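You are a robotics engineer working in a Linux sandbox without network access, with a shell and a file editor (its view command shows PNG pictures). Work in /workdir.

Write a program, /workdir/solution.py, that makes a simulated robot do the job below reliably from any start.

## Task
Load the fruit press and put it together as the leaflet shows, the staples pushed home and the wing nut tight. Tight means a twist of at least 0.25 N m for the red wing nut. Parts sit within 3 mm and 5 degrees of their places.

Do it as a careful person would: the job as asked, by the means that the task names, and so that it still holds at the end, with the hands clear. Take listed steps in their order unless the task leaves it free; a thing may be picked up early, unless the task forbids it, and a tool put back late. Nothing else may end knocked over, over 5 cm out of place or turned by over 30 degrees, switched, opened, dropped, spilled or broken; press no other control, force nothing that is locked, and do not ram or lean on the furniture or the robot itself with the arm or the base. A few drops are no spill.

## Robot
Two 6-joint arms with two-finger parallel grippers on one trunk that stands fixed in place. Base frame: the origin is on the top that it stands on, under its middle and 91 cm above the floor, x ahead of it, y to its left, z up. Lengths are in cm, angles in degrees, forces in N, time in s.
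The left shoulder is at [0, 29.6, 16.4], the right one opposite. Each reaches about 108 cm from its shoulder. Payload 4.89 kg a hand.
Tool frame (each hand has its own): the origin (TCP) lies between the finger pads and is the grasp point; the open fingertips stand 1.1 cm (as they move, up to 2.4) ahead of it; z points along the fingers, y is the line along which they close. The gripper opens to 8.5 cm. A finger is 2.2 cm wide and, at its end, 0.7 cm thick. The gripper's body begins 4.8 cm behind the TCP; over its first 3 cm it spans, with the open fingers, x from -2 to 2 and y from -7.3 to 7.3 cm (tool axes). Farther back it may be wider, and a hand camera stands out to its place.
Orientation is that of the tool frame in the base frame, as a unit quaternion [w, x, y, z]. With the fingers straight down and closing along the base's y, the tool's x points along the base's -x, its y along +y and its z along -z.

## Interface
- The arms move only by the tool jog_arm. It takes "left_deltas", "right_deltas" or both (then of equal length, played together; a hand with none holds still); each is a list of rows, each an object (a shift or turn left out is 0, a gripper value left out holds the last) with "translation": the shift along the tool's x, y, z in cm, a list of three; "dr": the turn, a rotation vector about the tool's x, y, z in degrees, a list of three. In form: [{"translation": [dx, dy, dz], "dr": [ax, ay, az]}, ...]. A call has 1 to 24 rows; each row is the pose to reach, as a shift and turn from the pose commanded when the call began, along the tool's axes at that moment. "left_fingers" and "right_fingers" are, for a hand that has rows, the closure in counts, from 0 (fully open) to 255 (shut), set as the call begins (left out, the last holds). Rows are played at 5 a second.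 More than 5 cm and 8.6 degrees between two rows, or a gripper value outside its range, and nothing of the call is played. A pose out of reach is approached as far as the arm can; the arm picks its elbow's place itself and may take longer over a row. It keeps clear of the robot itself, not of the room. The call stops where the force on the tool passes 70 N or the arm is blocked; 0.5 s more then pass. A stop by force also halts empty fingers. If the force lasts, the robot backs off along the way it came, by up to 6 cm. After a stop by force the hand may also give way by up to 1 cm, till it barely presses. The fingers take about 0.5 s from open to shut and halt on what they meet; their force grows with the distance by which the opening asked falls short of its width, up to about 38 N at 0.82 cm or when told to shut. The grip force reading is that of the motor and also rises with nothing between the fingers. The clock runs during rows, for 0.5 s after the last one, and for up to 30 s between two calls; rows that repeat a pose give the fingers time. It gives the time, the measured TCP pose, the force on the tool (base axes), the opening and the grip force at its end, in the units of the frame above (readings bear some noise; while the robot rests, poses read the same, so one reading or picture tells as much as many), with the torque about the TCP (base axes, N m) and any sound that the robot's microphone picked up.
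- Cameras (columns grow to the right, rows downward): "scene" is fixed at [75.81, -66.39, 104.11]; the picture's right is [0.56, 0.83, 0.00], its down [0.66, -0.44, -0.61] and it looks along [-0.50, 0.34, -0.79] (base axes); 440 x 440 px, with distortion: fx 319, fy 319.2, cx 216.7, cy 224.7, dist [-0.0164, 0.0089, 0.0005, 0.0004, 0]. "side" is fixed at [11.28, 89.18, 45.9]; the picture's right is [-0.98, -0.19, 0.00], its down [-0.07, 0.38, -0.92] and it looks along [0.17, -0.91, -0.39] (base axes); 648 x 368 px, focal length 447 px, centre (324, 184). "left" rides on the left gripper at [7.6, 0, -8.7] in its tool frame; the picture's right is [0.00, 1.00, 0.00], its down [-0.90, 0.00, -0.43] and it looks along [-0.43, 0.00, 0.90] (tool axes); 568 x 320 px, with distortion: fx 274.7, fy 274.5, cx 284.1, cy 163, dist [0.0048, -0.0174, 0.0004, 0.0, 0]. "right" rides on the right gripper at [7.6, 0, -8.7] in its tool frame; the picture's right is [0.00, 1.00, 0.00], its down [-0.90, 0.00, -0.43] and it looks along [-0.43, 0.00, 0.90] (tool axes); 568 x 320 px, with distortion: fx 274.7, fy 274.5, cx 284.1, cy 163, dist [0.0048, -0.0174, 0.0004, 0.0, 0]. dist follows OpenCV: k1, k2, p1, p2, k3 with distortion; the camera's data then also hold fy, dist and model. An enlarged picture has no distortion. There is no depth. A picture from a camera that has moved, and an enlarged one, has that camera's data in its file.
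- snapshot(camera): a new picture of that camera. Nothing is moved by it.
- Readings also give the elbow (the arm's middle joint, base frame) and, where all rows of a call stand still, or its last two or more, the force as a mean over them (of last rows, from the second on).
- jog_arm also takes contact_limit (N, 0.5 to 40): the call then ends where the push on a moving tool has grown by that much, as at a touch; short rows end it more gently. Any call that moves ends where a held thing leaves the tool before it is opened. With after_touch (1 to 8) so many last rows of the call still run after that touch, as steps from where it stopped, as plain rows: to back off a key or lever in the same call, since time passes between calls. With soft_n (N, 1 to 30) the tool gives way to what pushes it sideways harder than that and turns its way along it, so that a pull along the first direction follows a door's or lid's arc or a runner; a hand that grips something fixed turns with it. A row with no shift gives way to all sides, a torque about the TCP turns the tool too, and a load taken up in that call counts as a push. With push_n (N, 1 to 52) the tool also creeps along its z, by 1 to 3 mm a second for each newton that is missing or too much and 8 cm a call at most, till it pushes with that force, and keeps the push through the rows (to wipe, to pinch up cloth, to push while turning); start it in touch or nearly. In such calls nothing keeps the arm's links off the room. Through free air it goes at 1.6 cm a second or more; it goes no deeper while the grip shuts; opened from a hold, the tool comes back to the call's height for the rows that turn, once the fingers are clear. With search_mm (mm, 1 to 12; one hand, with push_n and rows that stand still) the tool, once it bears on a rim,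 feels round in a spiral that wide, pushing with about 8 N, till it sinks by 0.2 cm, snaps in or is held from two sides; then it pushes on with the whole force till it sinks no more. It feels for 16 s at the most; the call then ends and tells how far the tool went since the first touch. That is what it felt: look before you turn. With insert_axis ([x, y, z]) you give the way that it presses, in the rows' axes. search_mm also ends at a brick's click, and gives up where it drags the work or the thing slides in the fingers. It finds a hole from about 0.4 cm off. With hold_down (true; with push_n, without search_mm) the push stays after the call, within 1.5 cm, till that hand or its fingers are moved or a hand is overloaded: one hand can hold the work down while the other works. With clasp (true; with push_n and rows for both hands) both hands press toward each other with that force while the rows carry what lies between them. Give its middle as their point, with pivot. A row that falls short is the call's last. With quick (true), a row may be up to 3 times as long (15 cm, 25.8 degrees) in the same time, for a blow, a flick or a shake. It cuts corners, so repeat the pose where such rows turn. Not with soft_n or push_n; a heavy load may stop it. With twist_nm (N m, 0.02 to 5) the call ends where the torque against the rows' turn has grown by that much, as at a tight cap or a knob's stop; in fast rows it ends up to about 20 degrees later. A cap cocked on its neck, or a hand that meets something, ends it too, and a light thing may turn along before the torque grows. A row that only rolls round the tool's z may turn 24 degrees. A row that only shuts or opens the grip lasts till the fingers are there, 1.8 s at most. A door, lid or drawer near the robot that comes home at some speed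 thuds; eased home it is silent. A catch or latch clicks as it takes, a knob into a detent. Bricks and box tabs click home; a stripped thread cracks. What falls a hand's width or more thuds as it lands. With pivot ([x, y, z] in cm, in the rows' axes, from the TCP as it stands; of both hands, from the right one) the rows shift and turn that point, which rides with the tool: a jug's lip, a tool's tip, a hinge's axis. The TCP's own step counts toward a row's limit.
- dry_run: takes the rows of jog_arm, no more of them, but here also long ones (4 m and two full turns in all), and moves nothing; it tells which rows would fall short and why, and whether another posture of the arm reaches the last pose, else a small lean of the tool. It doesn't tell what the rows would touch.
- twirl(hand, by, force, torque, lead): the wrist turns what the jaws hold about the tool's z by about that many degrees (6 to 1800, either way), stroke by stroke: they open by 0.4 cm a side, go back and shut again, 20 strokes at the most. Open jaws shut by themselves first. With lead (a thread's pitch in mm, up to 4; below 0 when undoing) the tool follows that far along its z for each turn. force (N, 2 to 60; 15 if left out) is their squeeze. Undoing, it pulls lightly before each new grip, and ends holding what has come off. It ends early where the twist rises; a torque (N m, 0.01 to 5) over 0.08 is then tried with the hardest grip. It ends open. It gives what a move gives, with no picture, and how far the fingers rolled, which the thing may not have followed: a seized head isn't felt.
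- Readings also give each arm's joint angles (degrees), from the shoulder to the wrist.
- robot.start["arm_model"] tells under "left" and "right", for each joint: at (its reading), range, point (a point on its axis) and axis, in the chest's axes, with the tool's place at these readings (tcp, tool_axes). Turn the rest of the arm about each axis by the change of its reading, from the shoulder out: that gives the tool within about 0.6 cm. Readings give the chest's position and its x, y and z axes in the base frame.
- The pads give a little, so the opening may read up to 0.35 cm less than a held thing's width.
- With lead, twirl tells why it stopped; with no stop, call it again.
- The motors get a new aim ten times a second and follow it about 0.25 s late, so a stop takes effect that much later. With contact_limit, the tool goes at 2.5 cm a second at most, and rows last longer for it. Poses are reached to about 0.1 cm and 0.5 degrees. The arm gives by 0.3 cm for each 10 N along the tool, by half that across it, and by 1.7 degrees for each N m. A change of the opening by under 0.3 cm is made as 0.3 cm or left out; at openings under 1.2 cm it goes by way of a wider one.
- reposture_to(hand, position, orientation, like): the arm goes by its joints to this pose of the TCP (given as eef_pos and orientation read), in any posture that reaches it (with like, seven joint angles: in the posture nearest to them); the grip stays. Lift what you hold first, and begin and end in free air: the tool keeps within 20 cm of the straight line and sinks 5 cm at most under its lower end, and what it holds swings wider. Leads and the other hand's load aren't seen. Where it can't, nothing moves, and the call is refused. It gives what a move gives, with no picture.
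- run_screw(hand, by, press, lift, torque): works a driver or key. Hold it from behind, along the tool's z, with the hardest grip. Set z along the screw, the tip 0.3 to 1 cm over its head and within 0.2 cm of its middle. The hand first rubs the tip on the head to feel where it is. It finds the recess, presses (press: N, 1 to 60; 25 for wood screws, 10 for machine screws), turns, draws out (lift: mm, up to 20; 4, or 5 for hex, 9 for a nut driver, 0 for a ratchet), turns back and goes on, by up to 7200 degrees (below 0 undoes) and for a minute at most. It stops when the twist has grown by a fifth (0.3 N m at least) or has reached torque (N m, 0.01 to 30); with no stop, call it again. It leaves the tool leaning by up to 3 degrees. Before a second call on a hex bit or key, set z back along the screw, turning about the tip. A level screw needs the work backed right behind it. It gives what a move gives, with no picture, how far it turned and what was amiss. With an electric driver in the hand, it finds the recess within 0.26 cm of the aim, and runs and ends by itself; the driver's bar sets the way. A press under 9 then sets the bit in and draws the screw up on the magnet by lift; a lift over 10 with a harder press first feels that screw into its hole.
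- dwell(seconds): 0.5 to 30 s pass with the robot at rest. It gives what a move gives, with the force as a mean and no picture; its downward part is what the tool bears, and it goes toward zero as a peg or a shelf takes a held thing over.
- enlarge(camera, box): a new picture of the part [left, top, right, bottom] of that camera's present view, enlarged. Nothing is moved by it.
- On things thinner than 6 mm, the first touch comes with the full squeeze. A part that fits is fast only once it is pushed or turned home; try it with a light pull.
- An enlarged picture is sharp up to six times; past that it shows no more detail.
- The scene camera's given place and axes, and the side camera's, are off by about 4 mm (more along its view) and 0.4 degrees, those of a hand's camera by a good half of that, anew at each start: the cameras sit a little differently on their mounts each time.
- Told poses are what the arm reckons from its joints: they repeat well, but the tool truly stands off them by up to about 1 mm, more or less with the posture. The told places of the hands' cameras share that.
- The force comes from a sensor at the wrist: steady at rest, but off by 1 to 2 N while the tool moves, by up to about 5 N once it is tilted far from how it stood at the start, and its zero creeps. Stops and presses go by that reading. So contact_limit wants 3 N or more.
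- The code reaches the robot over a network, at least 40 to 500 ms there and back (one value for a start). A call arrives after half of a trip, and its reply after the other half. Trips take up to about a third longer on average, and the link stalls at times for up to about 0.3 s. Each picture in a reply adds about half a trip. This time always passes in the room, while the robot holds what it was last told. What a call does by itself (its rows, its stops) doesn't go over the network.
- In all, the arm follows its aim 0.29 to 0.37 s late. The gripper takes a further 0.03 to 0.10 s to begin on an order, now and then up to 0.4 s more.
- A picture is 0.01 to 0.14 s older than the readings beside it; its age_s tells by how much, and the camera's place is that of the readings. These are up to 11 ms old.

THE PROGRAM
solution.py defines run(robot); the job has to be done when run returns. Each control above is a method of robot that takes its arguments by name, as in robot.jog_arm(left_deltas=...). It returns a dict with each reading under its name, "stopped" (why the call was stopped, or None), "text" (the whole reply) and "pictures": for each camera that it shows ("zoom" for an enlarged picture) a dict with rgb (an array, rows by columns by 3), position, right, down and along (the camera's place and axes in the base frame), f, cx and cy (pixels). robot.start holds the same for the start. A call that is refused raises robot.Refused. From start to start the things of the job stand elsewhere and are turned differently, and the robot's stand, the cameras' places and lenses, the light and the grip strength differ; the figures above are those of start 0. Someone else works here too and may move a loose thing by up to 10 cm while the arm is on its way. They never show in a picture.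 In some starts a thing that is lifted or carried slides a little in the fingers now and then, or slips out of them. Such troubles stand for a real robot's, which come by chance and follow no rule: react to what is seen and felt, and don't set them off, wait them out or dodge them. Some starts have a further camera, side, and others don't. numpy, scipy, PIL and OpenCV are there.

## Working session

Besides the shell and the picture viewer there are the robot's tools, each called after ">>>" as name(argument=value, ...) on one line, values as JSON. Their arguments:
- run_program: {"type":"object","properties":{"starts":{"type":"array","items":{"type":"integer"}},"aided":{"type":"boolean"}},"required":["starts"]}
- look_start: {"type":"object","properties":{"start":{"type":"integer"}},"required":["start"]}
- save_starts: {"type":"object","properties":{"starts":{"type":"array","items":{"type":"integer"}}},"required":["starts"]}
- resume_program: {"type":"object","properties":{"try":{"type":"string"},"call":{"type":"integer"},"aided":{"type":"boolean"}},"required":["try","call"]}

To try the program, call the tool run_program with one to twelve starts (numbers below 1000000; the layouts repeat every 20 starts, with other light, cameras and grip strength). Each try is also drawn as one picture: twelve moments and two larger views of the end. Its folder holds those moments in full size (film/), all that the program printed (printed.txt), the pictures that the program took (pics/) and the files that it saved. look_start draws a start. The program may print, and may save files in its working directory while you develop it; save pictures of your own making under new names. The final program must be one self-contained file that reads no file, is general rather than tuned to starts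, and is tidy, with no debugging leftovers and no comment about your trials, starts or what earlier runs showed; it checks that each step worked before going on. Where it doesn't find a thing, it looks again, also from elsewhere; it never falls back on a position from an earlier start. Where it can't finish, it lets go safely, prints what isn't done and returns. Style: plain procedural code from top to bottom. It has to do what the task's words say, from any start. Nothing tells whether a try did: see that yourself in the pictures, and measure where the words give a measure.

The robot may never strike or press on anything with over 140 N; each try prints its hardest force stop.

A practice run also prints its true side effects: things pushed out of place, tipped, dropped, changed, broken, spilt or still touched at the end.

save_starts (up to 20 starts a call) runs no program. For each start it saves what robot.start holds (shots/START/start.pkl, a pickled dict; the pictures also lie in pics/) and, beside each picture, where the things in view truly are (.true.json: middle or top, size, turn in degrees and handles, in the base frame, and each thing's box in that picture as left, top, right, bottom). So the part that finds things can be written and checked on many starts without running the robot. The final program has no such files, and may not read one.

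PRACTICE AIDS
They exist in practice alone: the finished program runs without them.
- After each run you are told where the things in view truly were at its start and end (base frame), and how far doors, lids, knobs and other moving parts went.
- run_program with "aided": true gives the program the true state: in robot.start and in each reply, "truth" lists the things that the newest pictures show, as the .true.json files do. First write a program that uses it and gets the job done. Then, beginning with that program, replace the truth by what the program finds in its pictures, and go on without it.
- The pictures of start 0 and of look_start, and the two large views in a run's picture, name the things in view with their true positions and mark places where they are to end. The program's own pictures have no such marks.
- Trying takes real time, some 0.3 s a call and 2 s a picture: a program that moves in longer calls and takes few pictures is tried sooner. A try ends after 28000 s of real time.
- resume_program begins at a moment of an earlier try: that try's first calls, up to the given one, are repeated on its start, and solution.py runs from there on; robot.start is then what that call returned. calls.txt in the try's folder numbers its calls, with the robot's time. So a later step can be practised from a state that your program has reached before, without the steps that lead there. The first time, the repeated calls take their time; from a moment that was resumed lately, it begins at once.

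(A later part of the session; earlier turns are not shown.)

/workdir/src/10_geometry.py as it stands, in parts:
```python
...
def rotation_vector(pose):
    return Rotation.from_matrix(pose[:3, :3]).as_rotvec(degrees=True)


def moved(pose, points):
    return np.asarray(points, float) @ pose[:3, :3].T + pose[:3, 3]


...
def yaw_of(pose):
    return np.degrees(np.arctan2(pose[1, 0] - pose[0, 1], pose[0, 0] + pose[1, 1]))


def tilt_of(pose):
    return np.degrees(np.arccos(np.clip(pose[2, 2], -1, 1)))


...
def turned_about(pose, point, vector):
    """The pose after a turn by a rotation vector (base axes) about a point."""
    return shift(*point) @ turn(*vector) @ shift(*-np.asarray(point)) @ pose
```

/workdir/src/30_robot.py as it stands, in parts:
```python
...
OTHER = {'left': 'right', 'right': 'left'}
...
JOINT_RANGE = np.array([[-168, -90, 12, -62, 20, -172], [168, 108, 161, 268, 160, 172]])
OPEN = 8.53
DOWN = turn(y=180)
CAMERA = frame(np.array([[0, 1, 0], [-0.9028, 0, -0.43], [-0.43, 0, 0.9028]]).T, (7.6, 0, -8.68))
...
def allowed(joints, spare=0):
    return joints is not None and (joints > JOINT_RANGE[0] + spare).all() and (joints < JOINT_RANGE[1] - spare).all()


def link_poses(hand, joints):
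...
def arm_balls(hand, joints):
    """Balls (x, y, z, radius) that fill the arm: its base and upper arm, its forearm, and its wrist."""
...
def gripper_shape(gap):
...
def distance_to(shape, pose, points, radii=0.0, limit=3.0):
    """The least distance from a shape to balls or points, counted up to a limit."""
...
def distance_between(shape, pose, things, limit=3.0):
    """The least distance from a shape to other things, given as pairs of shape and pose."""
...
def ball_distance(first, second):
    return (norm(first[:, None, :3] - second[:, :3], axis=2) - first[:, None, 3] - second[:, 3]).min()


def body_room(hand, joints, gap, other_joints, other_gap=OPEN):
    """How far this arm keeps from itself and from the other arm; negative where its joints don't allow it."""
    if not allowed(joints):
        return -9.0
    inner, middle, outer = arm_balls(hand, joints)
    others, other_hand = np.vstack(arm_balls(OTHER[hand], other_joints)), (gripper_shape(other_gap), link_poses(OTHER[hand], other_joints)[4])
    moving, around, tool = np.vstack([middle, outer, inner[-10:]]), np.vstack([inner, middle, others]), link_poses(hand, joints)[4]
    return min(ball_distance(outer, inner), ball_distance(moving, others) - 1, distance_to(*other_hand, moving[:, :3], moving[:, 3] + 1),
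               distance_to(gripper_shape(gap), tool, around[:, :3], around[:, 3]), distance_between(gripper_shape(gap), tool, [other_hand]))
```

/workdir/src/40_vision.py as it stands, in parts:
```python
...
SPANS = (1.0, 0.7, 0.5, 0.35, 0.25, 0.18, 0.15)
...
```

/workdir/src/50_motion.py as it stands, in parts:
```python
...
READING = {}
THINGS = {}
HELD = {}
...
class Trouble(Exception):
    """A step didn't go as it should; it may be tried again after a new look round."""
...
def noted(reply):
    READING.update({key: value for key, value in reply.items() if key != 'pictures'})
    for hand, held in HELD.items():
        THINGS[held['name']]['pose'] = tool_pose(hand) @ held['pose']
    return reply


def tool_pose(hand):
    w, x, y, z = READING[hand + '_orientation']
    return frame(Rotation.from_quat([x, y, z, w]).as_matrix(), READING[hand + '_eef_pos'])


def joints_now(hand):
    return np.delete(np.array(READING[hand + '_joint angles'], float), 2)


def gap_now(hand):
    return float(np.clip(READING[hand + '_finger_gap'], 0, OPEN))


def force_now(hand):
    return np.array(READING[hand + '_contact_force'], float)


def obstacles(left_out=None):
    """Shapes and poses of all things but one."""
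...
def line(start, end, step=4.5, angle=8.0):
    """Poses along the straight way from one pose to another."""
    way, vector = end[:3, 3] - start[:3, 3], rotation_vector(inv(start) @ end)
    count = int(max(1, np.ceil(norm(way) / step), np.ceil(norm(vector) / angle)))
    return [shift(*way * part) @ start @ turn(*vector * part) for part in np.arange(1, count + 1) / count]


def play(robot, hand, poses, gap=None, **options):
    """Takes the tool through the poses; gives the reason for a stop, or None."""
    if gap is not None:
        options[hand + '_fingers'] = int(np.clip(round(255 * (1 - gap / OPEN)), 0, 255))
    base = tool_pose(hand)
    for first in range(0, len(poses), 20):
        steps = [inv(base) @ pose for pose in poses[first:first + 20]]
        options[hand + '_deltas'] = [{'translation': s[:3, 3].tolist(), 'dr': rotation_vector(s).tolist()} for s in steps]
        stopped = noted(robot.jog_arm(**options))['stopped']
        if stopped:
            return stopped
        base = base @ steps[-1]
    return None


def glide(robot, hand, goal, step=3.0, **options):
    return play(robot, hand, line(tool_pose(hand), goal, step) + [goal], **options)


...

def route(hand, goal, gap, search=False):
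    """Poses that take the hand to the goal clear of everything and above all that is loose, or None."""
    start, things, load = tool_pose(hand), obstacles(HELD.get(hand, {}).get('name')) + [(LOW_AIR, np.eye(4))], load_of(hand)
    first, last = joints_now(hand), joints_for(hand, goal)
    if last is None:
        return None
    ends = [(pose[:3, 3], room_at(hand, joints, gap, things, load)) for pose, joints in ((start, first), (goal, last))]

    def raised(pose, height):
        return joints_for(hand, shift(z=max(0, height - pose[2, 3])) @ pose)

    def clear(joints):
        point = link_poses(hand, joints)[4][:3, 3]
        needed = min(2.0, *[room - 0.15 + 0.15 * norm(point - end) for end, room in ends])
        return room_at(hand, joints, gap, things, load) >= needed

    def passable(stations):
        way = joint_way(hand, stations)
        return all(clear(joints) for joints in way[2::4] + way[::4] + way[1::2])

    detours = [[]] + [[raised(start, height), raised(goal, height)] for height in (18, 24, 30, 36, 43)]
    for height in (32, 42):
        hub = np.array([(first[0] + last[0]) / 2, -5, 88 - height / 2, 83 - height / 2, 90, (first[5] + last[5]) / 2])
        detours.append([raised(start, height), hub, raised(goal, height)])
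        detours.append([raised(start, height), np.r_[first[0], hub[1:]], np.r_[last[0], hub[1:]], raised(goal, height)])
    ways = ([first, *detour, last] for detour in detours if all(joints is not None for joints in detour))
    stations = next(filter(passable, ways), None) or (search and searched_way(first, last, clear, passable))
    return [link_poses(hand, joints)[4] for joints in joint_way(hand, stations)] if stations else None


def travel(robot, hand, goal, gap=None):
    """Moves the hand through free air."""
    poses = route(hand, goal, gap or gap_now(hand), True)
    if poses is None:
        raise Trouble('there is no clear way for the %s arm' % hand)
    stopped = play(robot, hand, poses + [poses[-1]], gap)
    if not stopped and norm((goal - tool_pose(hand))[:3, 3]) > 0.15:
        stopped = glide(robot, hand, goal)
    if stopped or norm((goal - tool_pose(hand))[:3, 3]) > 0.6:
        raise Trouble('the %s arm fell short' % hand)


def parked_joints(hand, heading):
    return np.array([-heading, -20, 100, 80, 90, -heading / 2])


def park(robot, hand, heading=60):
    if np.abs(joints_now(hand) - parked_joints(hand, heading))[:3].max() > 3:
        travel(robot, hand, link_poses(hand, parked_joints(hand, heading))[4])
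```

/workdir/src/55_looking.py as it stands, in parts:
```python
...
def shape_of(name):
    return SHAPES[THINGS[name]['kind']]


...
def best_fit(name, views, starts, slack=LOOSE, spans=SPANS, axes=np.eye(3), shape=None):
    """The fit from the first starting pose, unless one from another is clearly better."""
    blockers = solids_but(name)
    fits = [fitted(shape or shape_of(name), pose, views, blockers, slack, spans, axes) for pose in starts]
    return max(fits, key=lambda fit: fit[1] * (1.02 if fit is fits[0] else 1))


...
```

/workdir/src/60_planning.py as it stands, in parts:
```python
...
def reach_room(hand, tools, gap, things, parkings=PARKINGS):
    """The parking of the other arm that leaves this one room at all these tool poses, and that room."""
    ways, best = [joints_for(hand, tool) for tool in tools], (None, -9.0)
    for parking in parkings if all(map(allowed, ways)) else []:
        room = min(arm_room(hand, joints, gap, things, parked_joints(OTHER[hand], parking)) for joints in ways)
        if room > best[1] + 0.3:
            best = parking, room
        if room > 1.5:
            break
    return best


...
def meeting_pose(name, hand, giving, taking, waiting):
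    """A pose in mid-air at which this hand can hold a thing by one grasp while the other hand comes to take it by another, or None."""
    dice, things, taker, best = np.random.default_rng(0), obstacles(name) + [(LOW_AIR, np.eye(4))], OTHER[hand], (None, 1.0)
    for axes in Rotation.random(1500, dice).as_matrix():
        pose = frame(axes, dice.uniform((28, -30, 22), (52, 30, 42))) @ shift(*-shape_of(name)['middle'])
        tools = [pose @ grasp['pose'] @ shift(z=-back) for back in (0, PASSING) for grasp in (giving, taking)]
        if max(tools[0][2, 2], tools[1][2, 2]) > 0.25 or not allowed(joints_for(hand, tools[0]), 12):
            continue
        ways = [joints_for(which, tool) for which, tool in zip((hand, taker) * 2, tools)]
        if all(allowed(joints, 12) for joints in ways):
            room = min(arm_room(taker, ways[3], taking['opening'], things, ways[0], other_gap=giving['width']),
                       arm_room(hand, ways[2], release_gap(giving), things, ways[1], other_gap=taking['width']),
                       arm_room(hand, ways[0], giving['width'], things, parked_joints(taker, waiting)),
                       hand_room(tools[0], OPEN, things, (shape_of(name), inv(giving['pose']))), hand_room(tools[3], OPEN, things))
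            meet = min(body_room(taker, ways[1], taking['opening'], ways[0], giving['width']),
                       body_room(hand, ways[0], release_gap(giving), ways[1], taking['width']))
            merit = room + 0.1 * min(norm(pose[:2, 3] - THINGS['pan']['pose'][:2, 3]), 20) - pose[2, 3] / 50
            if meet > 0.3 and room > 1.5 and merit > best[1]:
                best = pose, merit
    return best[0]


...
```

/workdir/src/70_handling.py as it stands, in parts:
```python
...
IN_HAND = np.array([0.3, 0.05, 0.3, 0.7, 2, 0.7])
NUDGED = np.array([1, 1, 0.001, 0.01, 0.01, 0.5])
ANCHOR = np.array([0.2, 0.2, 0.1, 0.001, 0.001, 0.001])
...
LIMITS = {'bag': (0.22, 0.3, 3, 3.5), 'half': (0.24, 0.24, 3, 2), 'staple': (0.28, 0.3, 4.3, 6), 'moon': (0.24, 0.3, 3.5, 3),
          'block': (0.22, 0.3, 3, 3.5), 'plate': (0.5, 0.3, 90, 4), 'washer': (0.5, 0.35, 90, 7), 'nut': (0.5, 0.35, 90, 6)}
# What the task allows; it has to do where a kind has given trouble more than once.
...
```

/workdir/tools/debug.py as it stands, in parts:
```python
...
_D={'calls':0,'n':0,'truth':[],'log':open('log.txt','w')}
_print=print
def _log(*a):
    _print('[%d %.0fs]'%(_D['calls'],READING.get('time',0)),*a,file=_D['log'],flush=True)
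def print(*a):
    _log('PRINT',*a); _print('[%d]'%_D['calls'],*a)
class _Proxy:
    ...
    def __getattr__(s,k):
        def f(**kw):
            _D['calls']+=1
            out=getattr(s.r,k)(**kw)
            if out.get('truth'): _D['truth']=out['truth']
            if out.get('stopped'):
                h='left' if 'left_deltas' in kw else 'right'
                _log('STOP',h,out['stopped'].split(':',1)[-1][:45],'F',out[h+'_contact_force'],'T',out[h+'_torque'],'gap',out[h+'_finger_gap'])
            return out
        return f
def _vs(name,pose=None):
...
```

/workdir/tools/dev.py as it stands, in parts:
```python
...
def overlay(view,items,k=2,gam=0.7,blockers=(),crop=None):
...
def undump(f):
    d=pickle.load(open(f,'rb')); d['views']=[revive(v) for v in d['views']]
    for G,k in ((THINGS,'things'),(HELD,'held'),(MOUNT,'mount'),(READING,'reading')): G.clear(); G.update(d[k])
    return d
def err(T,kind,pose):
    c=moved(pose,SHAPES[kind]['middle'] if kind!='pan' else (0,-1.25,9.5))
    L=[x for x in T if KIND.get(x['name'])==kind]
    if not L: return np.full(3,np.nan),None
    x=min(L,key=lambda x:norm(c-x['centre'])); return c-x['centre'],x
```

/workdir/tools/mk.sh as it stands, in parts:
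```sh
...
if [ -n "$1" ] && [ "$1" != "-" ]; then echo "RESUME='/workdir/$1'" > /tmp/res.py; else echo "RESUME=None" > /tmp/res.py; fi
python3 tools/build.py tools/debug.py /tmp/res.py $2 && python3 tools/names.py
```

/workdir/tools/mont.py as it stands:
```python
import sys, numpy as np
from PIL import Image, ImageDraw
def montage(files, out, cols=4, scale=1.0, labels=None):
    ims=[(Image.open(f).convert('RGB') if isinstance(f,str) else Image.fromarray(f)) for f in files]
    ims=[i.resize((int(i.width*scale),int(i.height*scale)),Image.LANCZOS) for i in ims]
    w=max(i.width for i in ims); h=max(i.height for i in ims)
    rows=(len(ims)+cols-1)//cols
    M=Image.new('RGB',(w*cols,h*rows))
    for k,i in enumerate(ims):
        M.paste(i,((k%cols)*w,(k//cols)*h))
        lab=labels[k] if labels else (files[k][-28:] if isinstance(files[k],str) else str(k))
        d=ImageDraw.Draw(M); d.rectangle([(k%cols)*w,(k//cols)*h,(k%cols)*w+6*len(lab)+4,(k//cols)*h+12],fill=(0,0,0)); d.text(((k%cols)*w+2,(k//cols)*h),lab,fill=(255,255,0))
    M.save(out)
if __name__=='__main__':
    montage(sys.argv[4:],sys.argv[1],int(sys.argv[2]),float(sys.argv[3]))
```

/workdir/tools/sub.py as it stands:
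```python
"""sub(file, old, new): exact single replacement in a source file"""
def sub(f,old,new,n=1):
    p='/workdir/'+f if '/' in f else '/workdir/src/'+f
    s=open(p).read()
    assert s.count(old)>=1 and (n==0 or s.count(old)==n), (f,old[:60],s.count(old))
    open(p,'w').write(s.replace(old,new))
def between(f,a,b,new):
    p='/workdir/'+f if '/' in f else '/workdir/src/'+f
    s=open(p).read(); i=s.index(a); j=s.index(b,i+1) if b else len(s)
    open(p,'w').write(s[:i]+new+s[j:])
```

```bash
cd /workdir
cat > /tmp/e.py <<'E'
exec(open('/workdir/tools/sub.py').read())
between('30_robot.py',"def body_room(",None,'''def body_room(hand, joints, gap, other_joints, other_gap=OPEN):
    """How far this arm is from where the robot halts it, to keep it clear of itself and of the other arm."""
    if not allowed(joints):
        return -9.0
    inner, middle, outer = arm_balls(hand, joints)
    others, other_hand = np.vstack(arm_balls(OTHER[hand], other_joints)), (gripper_shape(other_gap), link_poses(OTHER[hand], other_joints)[4])
    moving, around, tool = np.vstack([middle, outer, inner[-10:]]), np.vstack([inner, others]), link_poses(hand, joints)[4]
    return min((ELBOW_FOLDED - joints[2]) / 2, ball_distance(outer, inner), ball_distance(moving, others) - KEPT_CLEAR,
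               distance_to(*other_hand, moving[:, :3], moving[:, 3] + KEPT_CLEAR),
               distance_to(gripper_shape(gap), tool, around[:, :3], around[:, 3] + KEPT_CLEAR),
               distance_to(gripper_shape(gap), tool, middle[:, :3], middle[:, 3]), distance_between(gripper_shape(gap), tool, [other_hand]))
''')
sub('30_robot.py',"OPEN = 8.53\n","ELBOW_FOLDED, KEPT_CLEAR = 158.3, 1.5\nOPEN = 8.53\n")
sub('50_motion.py','''        stopped = noted(robot.jog_arm(**options))['stopped']
        if stopped:
            return stopped
''','''        reply = noted(robot.jog_arm(**options))
        if reply['stopped'] or any('out of reach' in key for key in reply):
            return reply['stopped'] or 'out of reach'
''')
between('50_motion.py',"def travel(",None,'''def travel(robot, hand, goal, gap=None):
    """Moves the hand through free air; where it is halted, it backs up a little and takes another way."""
    for attempt in range(3):
        poses = route(hand, goal, gap or gap_now(hand), True, attempt > 0)
        if poses is None:
            raise Trouble('there is no clear way for the %s arm' % hand)
        poses.insert(0, tool_pose(hand))
        stopped = play(robot, hand, poses[1:] + poses[-1:], gap)
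        if stopped and stopped != 'out of reach':
            break
        if stopped:
            nearest = min(range(len(poses)), key=lambda row: len(line(tool_pose(hand), poses[row], 0.2, 0.5)))
            glide(robot, hand, poses[max(nearest - 1, 0)])
            continue
        for _ in range(3):
            if norm((goal - tool_pose(hand))[:3, 3]) > 0.15:
                noted(robot.dwell(seconds=0.5))
                glide(robot, hand, goal)
        if norm((goal - tool_pose(hand))[:3, 3]) < 0.6:
            return
    raise Trouble('the %s arm fell short' % hand)


def parked_joints(hand, heading):
    return np.array([-heading, -20, 100, 80, 90, -heading / 2])


def parked_pose(hand, heading):
    return link_poses(hand, parked_joints(hand, heading))[4]


def park(robot, hand, heading=60):
    """Takes an arm out of the way; the other one first, if that bars it."""
    if np.abs(joints_now(hand) - parked_joints(hand, heading))[:3].max() > 3:
        try:
            travel(robot, hand, parked_pose(hand, heading))
        except Trouble:
            travel(robot, OTHER[hand], parked_pose(OTHER[hand], 60))
            travel(robot, hand, parked_pose(hand, heading))
''')
sub('50_motion.py',"def parked_joints(hand, heading):","def parked_joints(heading):")
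for f in ('50_motion.py','60_planning.py'):
    p='/workdir/src/'+f; s=open(p).read()
    s=s.replace("parked_joints(hand, heading)","parked_joints(heading)").replace("parked_joints(OTHER[hand], parking)","parked_joints(parking)").replace("parked_joints(taker, waiting)","parked_joints(waiting)")
    open(p,'w').write(s)
sub('50_motion.py','''def route(hand, goal, gap, search=False):
    """Poses that take the hand to the goal clear of everything and above all that is loose, or None."""''','''def route(hand, goal, gap, search=False, unusual=False):
    """Poses that take the hand to the goal clear of everything and above all that is loose, or None.

    With search, it looks further when the usual ways are barred; with unusual, it leaves those out.
    """''')
sub('50_motion.py',"for detour in detours if all(joints is not None for joints in detour))","for detour in detours if not unusual and all(joints is not None for joints in detour))")
sub('50_motion.py','''def force_now(hand):
    return np.array(READING[hand + '_contact_force'], float)


''','')
sub('tools/debug.py',"_print=print\n","_print=print\ndef force_now(hand): return np.array(READING[hand+'_contact_force'],float)\n")
sub('tools/debug.py',"            return out\n","""            for key in out:
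                if 'out of reach' in key:
                    h=key.split()[0]; jj=np.delete(np.array(out[h+'_joint angles']),2); oj=np.delete(np.array(out[OTHER[h]+'_joint angles']),2)
                    _log('SHORT',h,out[key][:90],jj,oj,'room %.1f'%body_room(h,jj,out[h+'_finger_gap'],oj),[f.name for f in _tb.extract_stack()[-8:-1] if f.name not in('g','play')])
            return out
""")
sub('70_handling.py',"'block': (0.22, 0.3, 3, 3.5)","'block': (0.22, 0.3, 3, 6)")
sub('70_handling.py',"NUDGED = np.array([1, 1, 0.001, 0.01, 0.01, 0.5])","NUDGED = np.array([1, 1, 0.001, 0.01, 0.01, 0.1])")
E
python3 /tmp/e.py; grep -n "parked_joints" src/*.py tools/*.py | head -20
cat runs/01[23]_*/log.txt | grep ' held ' | sed -E 's/.* held ([a-z]+)( [12])? ([12]) ([0-9.]+) gap.*/\1 \3 \4/' | python3 -c "
import sys,collections,numpy as np
D=collections.defaultdict(list)
for l in sys.stdin:
    a=l.split()
    if len(a)==3: D[a[0],a[1]].append(float(a[2]))
for k in sorted(D): print(k,len(D[k]),np.percentile(D[k],[0,3,10,50,90]).round(2))
"; tools/lg.sh 013_start45 120 175 | cut -c1-190;  tools/lg.sh 013_start45 490 530 | cut -c1-190; grep -h ' pan ' runs/013_start50/log.txt | awk '{print $1, $(NF-0)}' >/dev/null; grep -h '\] pan ' runs/013_start49/log.txt | sed -E 's/ +/ /g' | cut -c1-110 | awk 'NR%4==1'
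```

```text
src/50_motion.py:198:def parked_joints(heading):
src/50_motion.py:203:    return link_poses(hand, parked_joints(heading))[4]
src/50_motion.py:208:    if np.abs(joints_now(hand) - parked_joints(heading))[:3].max() > 3:
src/60_planning.py:154:        room = min(arm_room(hand, joints, gap, things, parked_joints(parking)) for joints in ways)
src/60_planning.py:205:                       arm_room(hand, ways[0], giving['width'], things, parked_joints(waiting)),
('bag', '1') 52 [0.51 0.52 0.59 0.67 0.72]
('bag', '2') 68 [0.59 0.61 0.66 0.73 0.76]
('block', '1') 28 [0.61 0.63 0.66 0.72 0.75]
('block', '2') 42 [0.66 0.68 0.71 0.75 0.78]
('half', '1') 44 [0.67 0.68 0.69 0.72 0.76]
('half', '2') 63 [0.67 0.68 0.69 0.75 0.78]
('moon', '1') 30 [0.49 0.57 0.69 0.77 0.78]
('moon', '2') 41 [0.67 0.7  0.72 0.79 0.82]
('nut', '1') 13 [0.63 0.64 0.65 0.69 0.7 ]
('nut', '2') 10 [0.7  0.7  0.71 0.74 0.75]
('plate', '1') 12 [0.71 0.71 0.72 0.76 0.79]
('plate', '2') 18 [0.74 0.74 0.75 0.78 0.82]
('staple', '1') 60 [0.46 0.61 0.66 0.7  0.73]
('staple', '2') 60 [0.63 0.67 0.71 0.74 0.77]
('washer', '1') 10 [0.64 0.65 0.66 0.68 0.7 ]
('washer', '2') 15 [0.72 0.72 0.73 0.76 0.79]
[121 337s] held bag 2 1 0.69 gap 4.56 slip [0.13 -0.01 -0.03] [0.29 1. 0.28] [43.02 -43.47 13.78] yaw -6.3 tilt 2.0 | err [0.02 0.03 -0.02] ty -7 tilt 0
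[130 353s] held bag 2 2 0.65 gap 4.51 slip [0.4 -0. -0.26] [0.04 -5.03 0.3] [33.7 3.5 24.11] yaw 97.9 tilt 5.7 | err [0. 0. 0.11] ty 95 tilt 4
[130 353s] PRINT the bag 2 has turned too far in the fingers
[132 359s] held bag 2 1 0.60 gap 4.51 slip [0.05 0.02 -0.01] [0.17 2.92 0.26] [33.7 3.43 27.13] yaw 98.0 tilt 2.2 | err [-0. -0.07 0.13] ty 95 tilt 4
[136 372s] held bag 2 1 0.59 gap 4.45 slip [0.15 0.02 0.16] [0.18 3.23 0.38] [43. -43.4 13.61] yaw -6.3 tilt 1.1 | err [-0.1 0.1 0.11] ty -12 tilt 8
[139 380s] STOP right the force on the tool changed by as much as F [-0.6, -0.9, -1.8] T [0.15, -0.02, 0.03] gap 4.45
[139 383s] touch 0.07 [-0.6 -0.9 -1.8]
[141 388s] === state bag 2
[145 396s] examine bag 2 2 0.64 [43. -43.5 2.42] yaw -11.4 tilt 0.7 | err [0. 0. -0.18] ty -12 tilt 0
[145 396s] take bag 2 right 60 tip [-2.2 3.32 1.88] no 97 tilt 16 open 6.4
[152 414s] held bag 2 1 0.69 gap 4.56 slip [0.15 -0.03 0.08] [-0.46 0.34 0.2] [43.14 -43.5 2.53] yaw -11.5 tilt 0.3 | err [0.14 0. -0.07] ty -12 tilt 0
[155 419s] held bag 2 1 0.64 gap 4.56 slip [0.13 -0.06 0.06] [-0.62 0.2 0.21] [43.2 -43.47 13.59] yaw -11.7 tilt 0.5 | err [0.1 0.03 -0.01] ty -12 tilt 0
[163 434s] held bag 2 2 0.67 gap 4.51 slip [0.35 -0.05 -0.12] [-0.7 -4.33 0.64] [33.74 3.58 24.06] yaw 97.4 tilt 4.5 | err [-0.06 -0.02 0.06] ty 95 tilt 3
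[163 434s] PRINT the bag 2 has turned too far in the fingers
[165 440s] held bag 2 1 0.63 gap 4.51 slip [0. -0.03 0.3] [-0.55 4.14 0.8] [33.72 3.57 26.98] yaw 97.2 tilt 3.9 | err [0.02 -0.03 -0.02] ty 95 tilt 4
[170 455s] held bag 2 1 0.52 gap 4.37 slip [0.07 -0.02 0.4] [-0.52 3.9 0.89] [43.1 -43.51 13.53] yaw -11.4 tilt 0.5 | err [-0.2 0.19 0.13] ty -20 tilt 11
[173 463s] STOP right the force on the tool changed by as much as F [-0.2, 0.3, -2.9] T [-0.01, 0.02, 0.0] gap 4.37
[173 467s] touch -0.18 [-0.2 0.3 -2.9]
[175 471s] === state bag 2
[491 1165s] seat moon 1 0.81 ok off [0.09 0.05 0.13 0.35] [0.08 0.03 9.14] [34.17 3.51 10.54] yaw 97.9 tilt 0.3 | err [-0.03 0.01 -0.06] ty 98 tilt 0
[491 1165s] === state moon 2
[499 1191s] examine moon 2 2 0.83 [19.82 -41.13 1.92] yaw -6.0 tilt 14.3 | err [-0.08 -0.03 -0.08] ty -6 tilt 15
[499 1191s] take moon 2 right 60 tip [0. 3.17 2.13] no 109 tilt 42 open 3.2
[505 1206s] held moon 2 1 0.77 gap 1.29 slip [-0.08 0. -0.03] [-0.09 -0.11 -0.16] [19.78 -41.09 1.95] yaw -6.1 tilt 14.5 | err [-0.12 0.01 -0.05] ty -6 tilt 15
[508 1211s] PRINT the moon 2 is not to be seen in the fingers
[510 1215s] PRINT the moon 2 is not to be seen in the fingers
[512 1218s] PRINT the moon 2 is not to be seen in the fingers
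[514 1221s] PRINT the moon 2 is not to be seen in the fingers
[516 1225s] PRINT the moon 2 is not to be seen in the fingers
[518 1228s] PRINT the moon 2 is not to be seen in the fingers
[520 1231s] PRINT the moon 2 is not to be seen in the fingers
[522 1234s] PRINT the moon 2 is not to be seen in the fingers
[524 1238s] PRINT the moon 2 is not to be seen in the fingers
[526 1241s] PRINT the moon 2 is not to be seen in the fingers
[526 1241s] PRINT not done: moon, block, plate, washer, nut
[526 1241s] cpu 261 rss 289
[83 218s] pan [37.61 6.81 9.5 ] yaw -90.6 tilt 0.0 | err [0.01 0.11 0. ] true yaw -91 tilt 0 right [-0. -0. 0.
[134 305s] pan [37.6 6.62 9.5 ] yaw -90.3 tilt 0.0 | err [-0. -0.08 0. ] true yaw -91 tilt 0 left [ 0. 0. -0.0
[184 379s] pan [37.48 6.65 9.5 ] yaw -90.3 tilt 0.0 | err [-0.12 -0.05 0. ] true yaw -91 tilt 0 left [ 0. -0. 
[257 518s] pan [37.62 6.67 9.5 ] yaw -89.9 tilt 0.0 | err [ 0.02 -0.03 0. ] true yaw -91 tilt 0 right [0. 0. 0
[303 592s] pan [37.54 6.71 9.5 ] yaw -89.6 tilt 0.0 | err [-0.06 0.01 0. ] true yaw -91 tilt 0 left [ 0. 0. -0
[356 679s] pan [37.56 6.74 9.5 ] yaw -90.1 tilt 0.0 | err [-0.04 0.04 0. ] true yaw -91 tilt 0 right [ 0. -0. 
[482 942s] pan [37.69 6.86 9.5 ] yaw -90.2 tilt 0.0 | err [0.09 0.16 0. ] true yaw -91 tilt 0 right [-0. -0. 0
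[556 1074s] pan [37.52 6.65 9.5 ] yaw -90.0 tilt 0.0 | err [-0.08 -0.05 0. ] true yaw -91 tilt 0 left [ 0. -0.
[604 1145s] pan [37.61 6.71 9.5 ] yaw -90.0 tilt 0.0 | err [0.01 0.01 0. ] true yaw -91 tilt 0 left [ 0. 0. -0
[655 1221s] pan [37.64 6.7 9.5 ] yaw -89.8 tilt 0.0 | err [0.04 0. 0. ] true yaw -91 tilt 0 right [0. 0. 0.05]
[719 1322s] pan [37.62 6.77 9.5 ] yaw -90.1 tilt 0.0 | err [0.02 0.07 0. ] true yaw -91 tilt 0 right [-0. 0. 0
```

```bash
cd /workdir; cat > /tmp/b.py <<'E'
exec(open('/workdir/tools/dev.py').read())
ims=[]
for f in ('f121','f130','f132','f136','f163','f170','f508'):
    d=undump('runs/013_start45/%s_held.pkl'%f); hand=d['hand']; name=d['name']; V=d['views']
    tool=tool_pose(hand); pose=THINGS[name]['pose']; pads=moved(tool,(0,0,1))
    t=time.time()
    res=[]
    for label,starts,slack in (('tight',[pose],IN_HAND),('loose',[pose]+[turned_about(pose,pads,tool[:3,:3]@v) for v in [(0,a,0) for a in range(-75,76,15) if a]+[(10,0,0),(-10,0,0),(0,0,10),(0,0,-10)]],np.array([1,0.3,1,6,12,6]))):
        p,s=best_fit(name,V,starts,slack,SPANS,tool[:3,:3])
        p,s=best_fit(name,V,[p],slack,SPANS[2:],tool[:3,:3])
        dd=inv(tool)@p@HELD[hand]['grasp']['pose']; e,x=err(d['truth'],THINGS[name]['kind'],p)
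        print(f,label,len(V),'%.2f'%s,'slip',dd[:3,3],rotation_vector(dd),'err',e,'yaw %.1f tilt %.1f'%(yaw_of(p),tilt_of(p)),'true %.0f %.0f'%(x['yaw'],x['tilt']),'%.1fs'%(time.time()-t))
    ims.append(cv2.resize(overlay(V[0],[(shape_of(name),p)],1),(426,240)))
ims.append(ims[0]*0)
cv2.imwrite('v/a.png',np.vstack([np.hstack(ims[:4]),np.hstack(ims[4:])])[...,::-1])
E
python3 /tmp/b.py
```

```text
f121 tight 1 0.69 slip [ 0.13 -0.01 -0.03] [0.29 1.   0.28] err [ 0.02  0.03 -0.02] yaw -6.3 tilt 2.0 true -7 0 0.0s
f121 loose 1 0.70 slip [ 0.03  0.07 -0.03] [-7.35  2.75 -1.93] err [-0.07 -0.22  0.04] yaw -6.2 tilt 9.0 true -7 0 0.2s
f130 tight 2 0.60 slip [ 0.27  0.01 -0.18] [ 0.39 -3.28  0.67] err [ 0.02 -0.05  0.08] yaw 97.7 tilt 4.0 true 95 4 0.1s
f130 loose 2 0.74 slip [ 0.39 -0.08 -0.22] [-1.81 -3.87  2.27] err [0.07 0.05 0.12] yaw 95.5 tilt 4.8 true 95 4 0.3s
f132 tight 1 0.52 slip [ 0.22  0.02 -0.19] [ 0.19 -4.86  0.43] err [ 0.02 -0.14 -0.02] yaw 97.8 tilt 5.5 true 95 4 0.0s
f132 loose 1 0.65 slip [ 0.35 -0.12 -0.1 ] [-1.14 -4.48  3.09] err [ 0.01  0.01 -0.06] yaw 94.9 tilt 5.2 true 95 4 0.2s
f136 tight 1 0.59 slip [0.15 0.02 0.16] [0.18 3.23 0.38] err [-0.1   0.1   0.11] yaw -6.3 tilt 1.1 true -12 8 0.0s
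f136 loose 1 0.69 slip [ 0.24 -0.1   0.2 ] [-9.95  2.06  1.31] err [-0.07 -0.18  0.06] yaw -9.6 tilt 10.1 true -12 8 0.2s
f163 tight 2 0.67 slip [ 0.35 -0.05 -0.12] [-0.7  -4.33  0.64] err [-0.06 -0.02  0.06] yaw 97.4 tilt 4.5 true 95 3 0.1s
f163 loose 2 0.72 slip [ 0.36 -0.1  -0.08] [-1.92 -3.45  2.41] err [-0.01  0.03  0.07] yaw 95.4 tilt 3.7 true 95 3 0.4s
f170 tight 1 0.52 slip [ 0.07 -0.02  0.4 ] [-0.52  3.9   0.89] err [-0.2   0.19  0.13] yaw -11.4 tilt 0.5 true -20 11 0.0s
f170 loose 1 0.71 slip [ 0.68 -0.32  0.26] [-5.44 -4.39  7.68] err [ 0.07 -0.01  0.01] yaw -19.1 tilt 9.2 true -20 11 0.2s
f508 tight 1 0.14 slip [-0.06 -0.   -0.16] [-0.09 -0.67 -0.18] err [-0.65 -0.03  0.3 ] yaw -5.9 tilt 14.7 true -18 42 0.0s
f508 loose 1 0.81 slip [-1.23  0.02  0.76] [ 0.26 39.83 -0.92] err [-0.07  0.02 -0.06] yaw -11.0 tilt 42.0 true -18 42 0.2s
```

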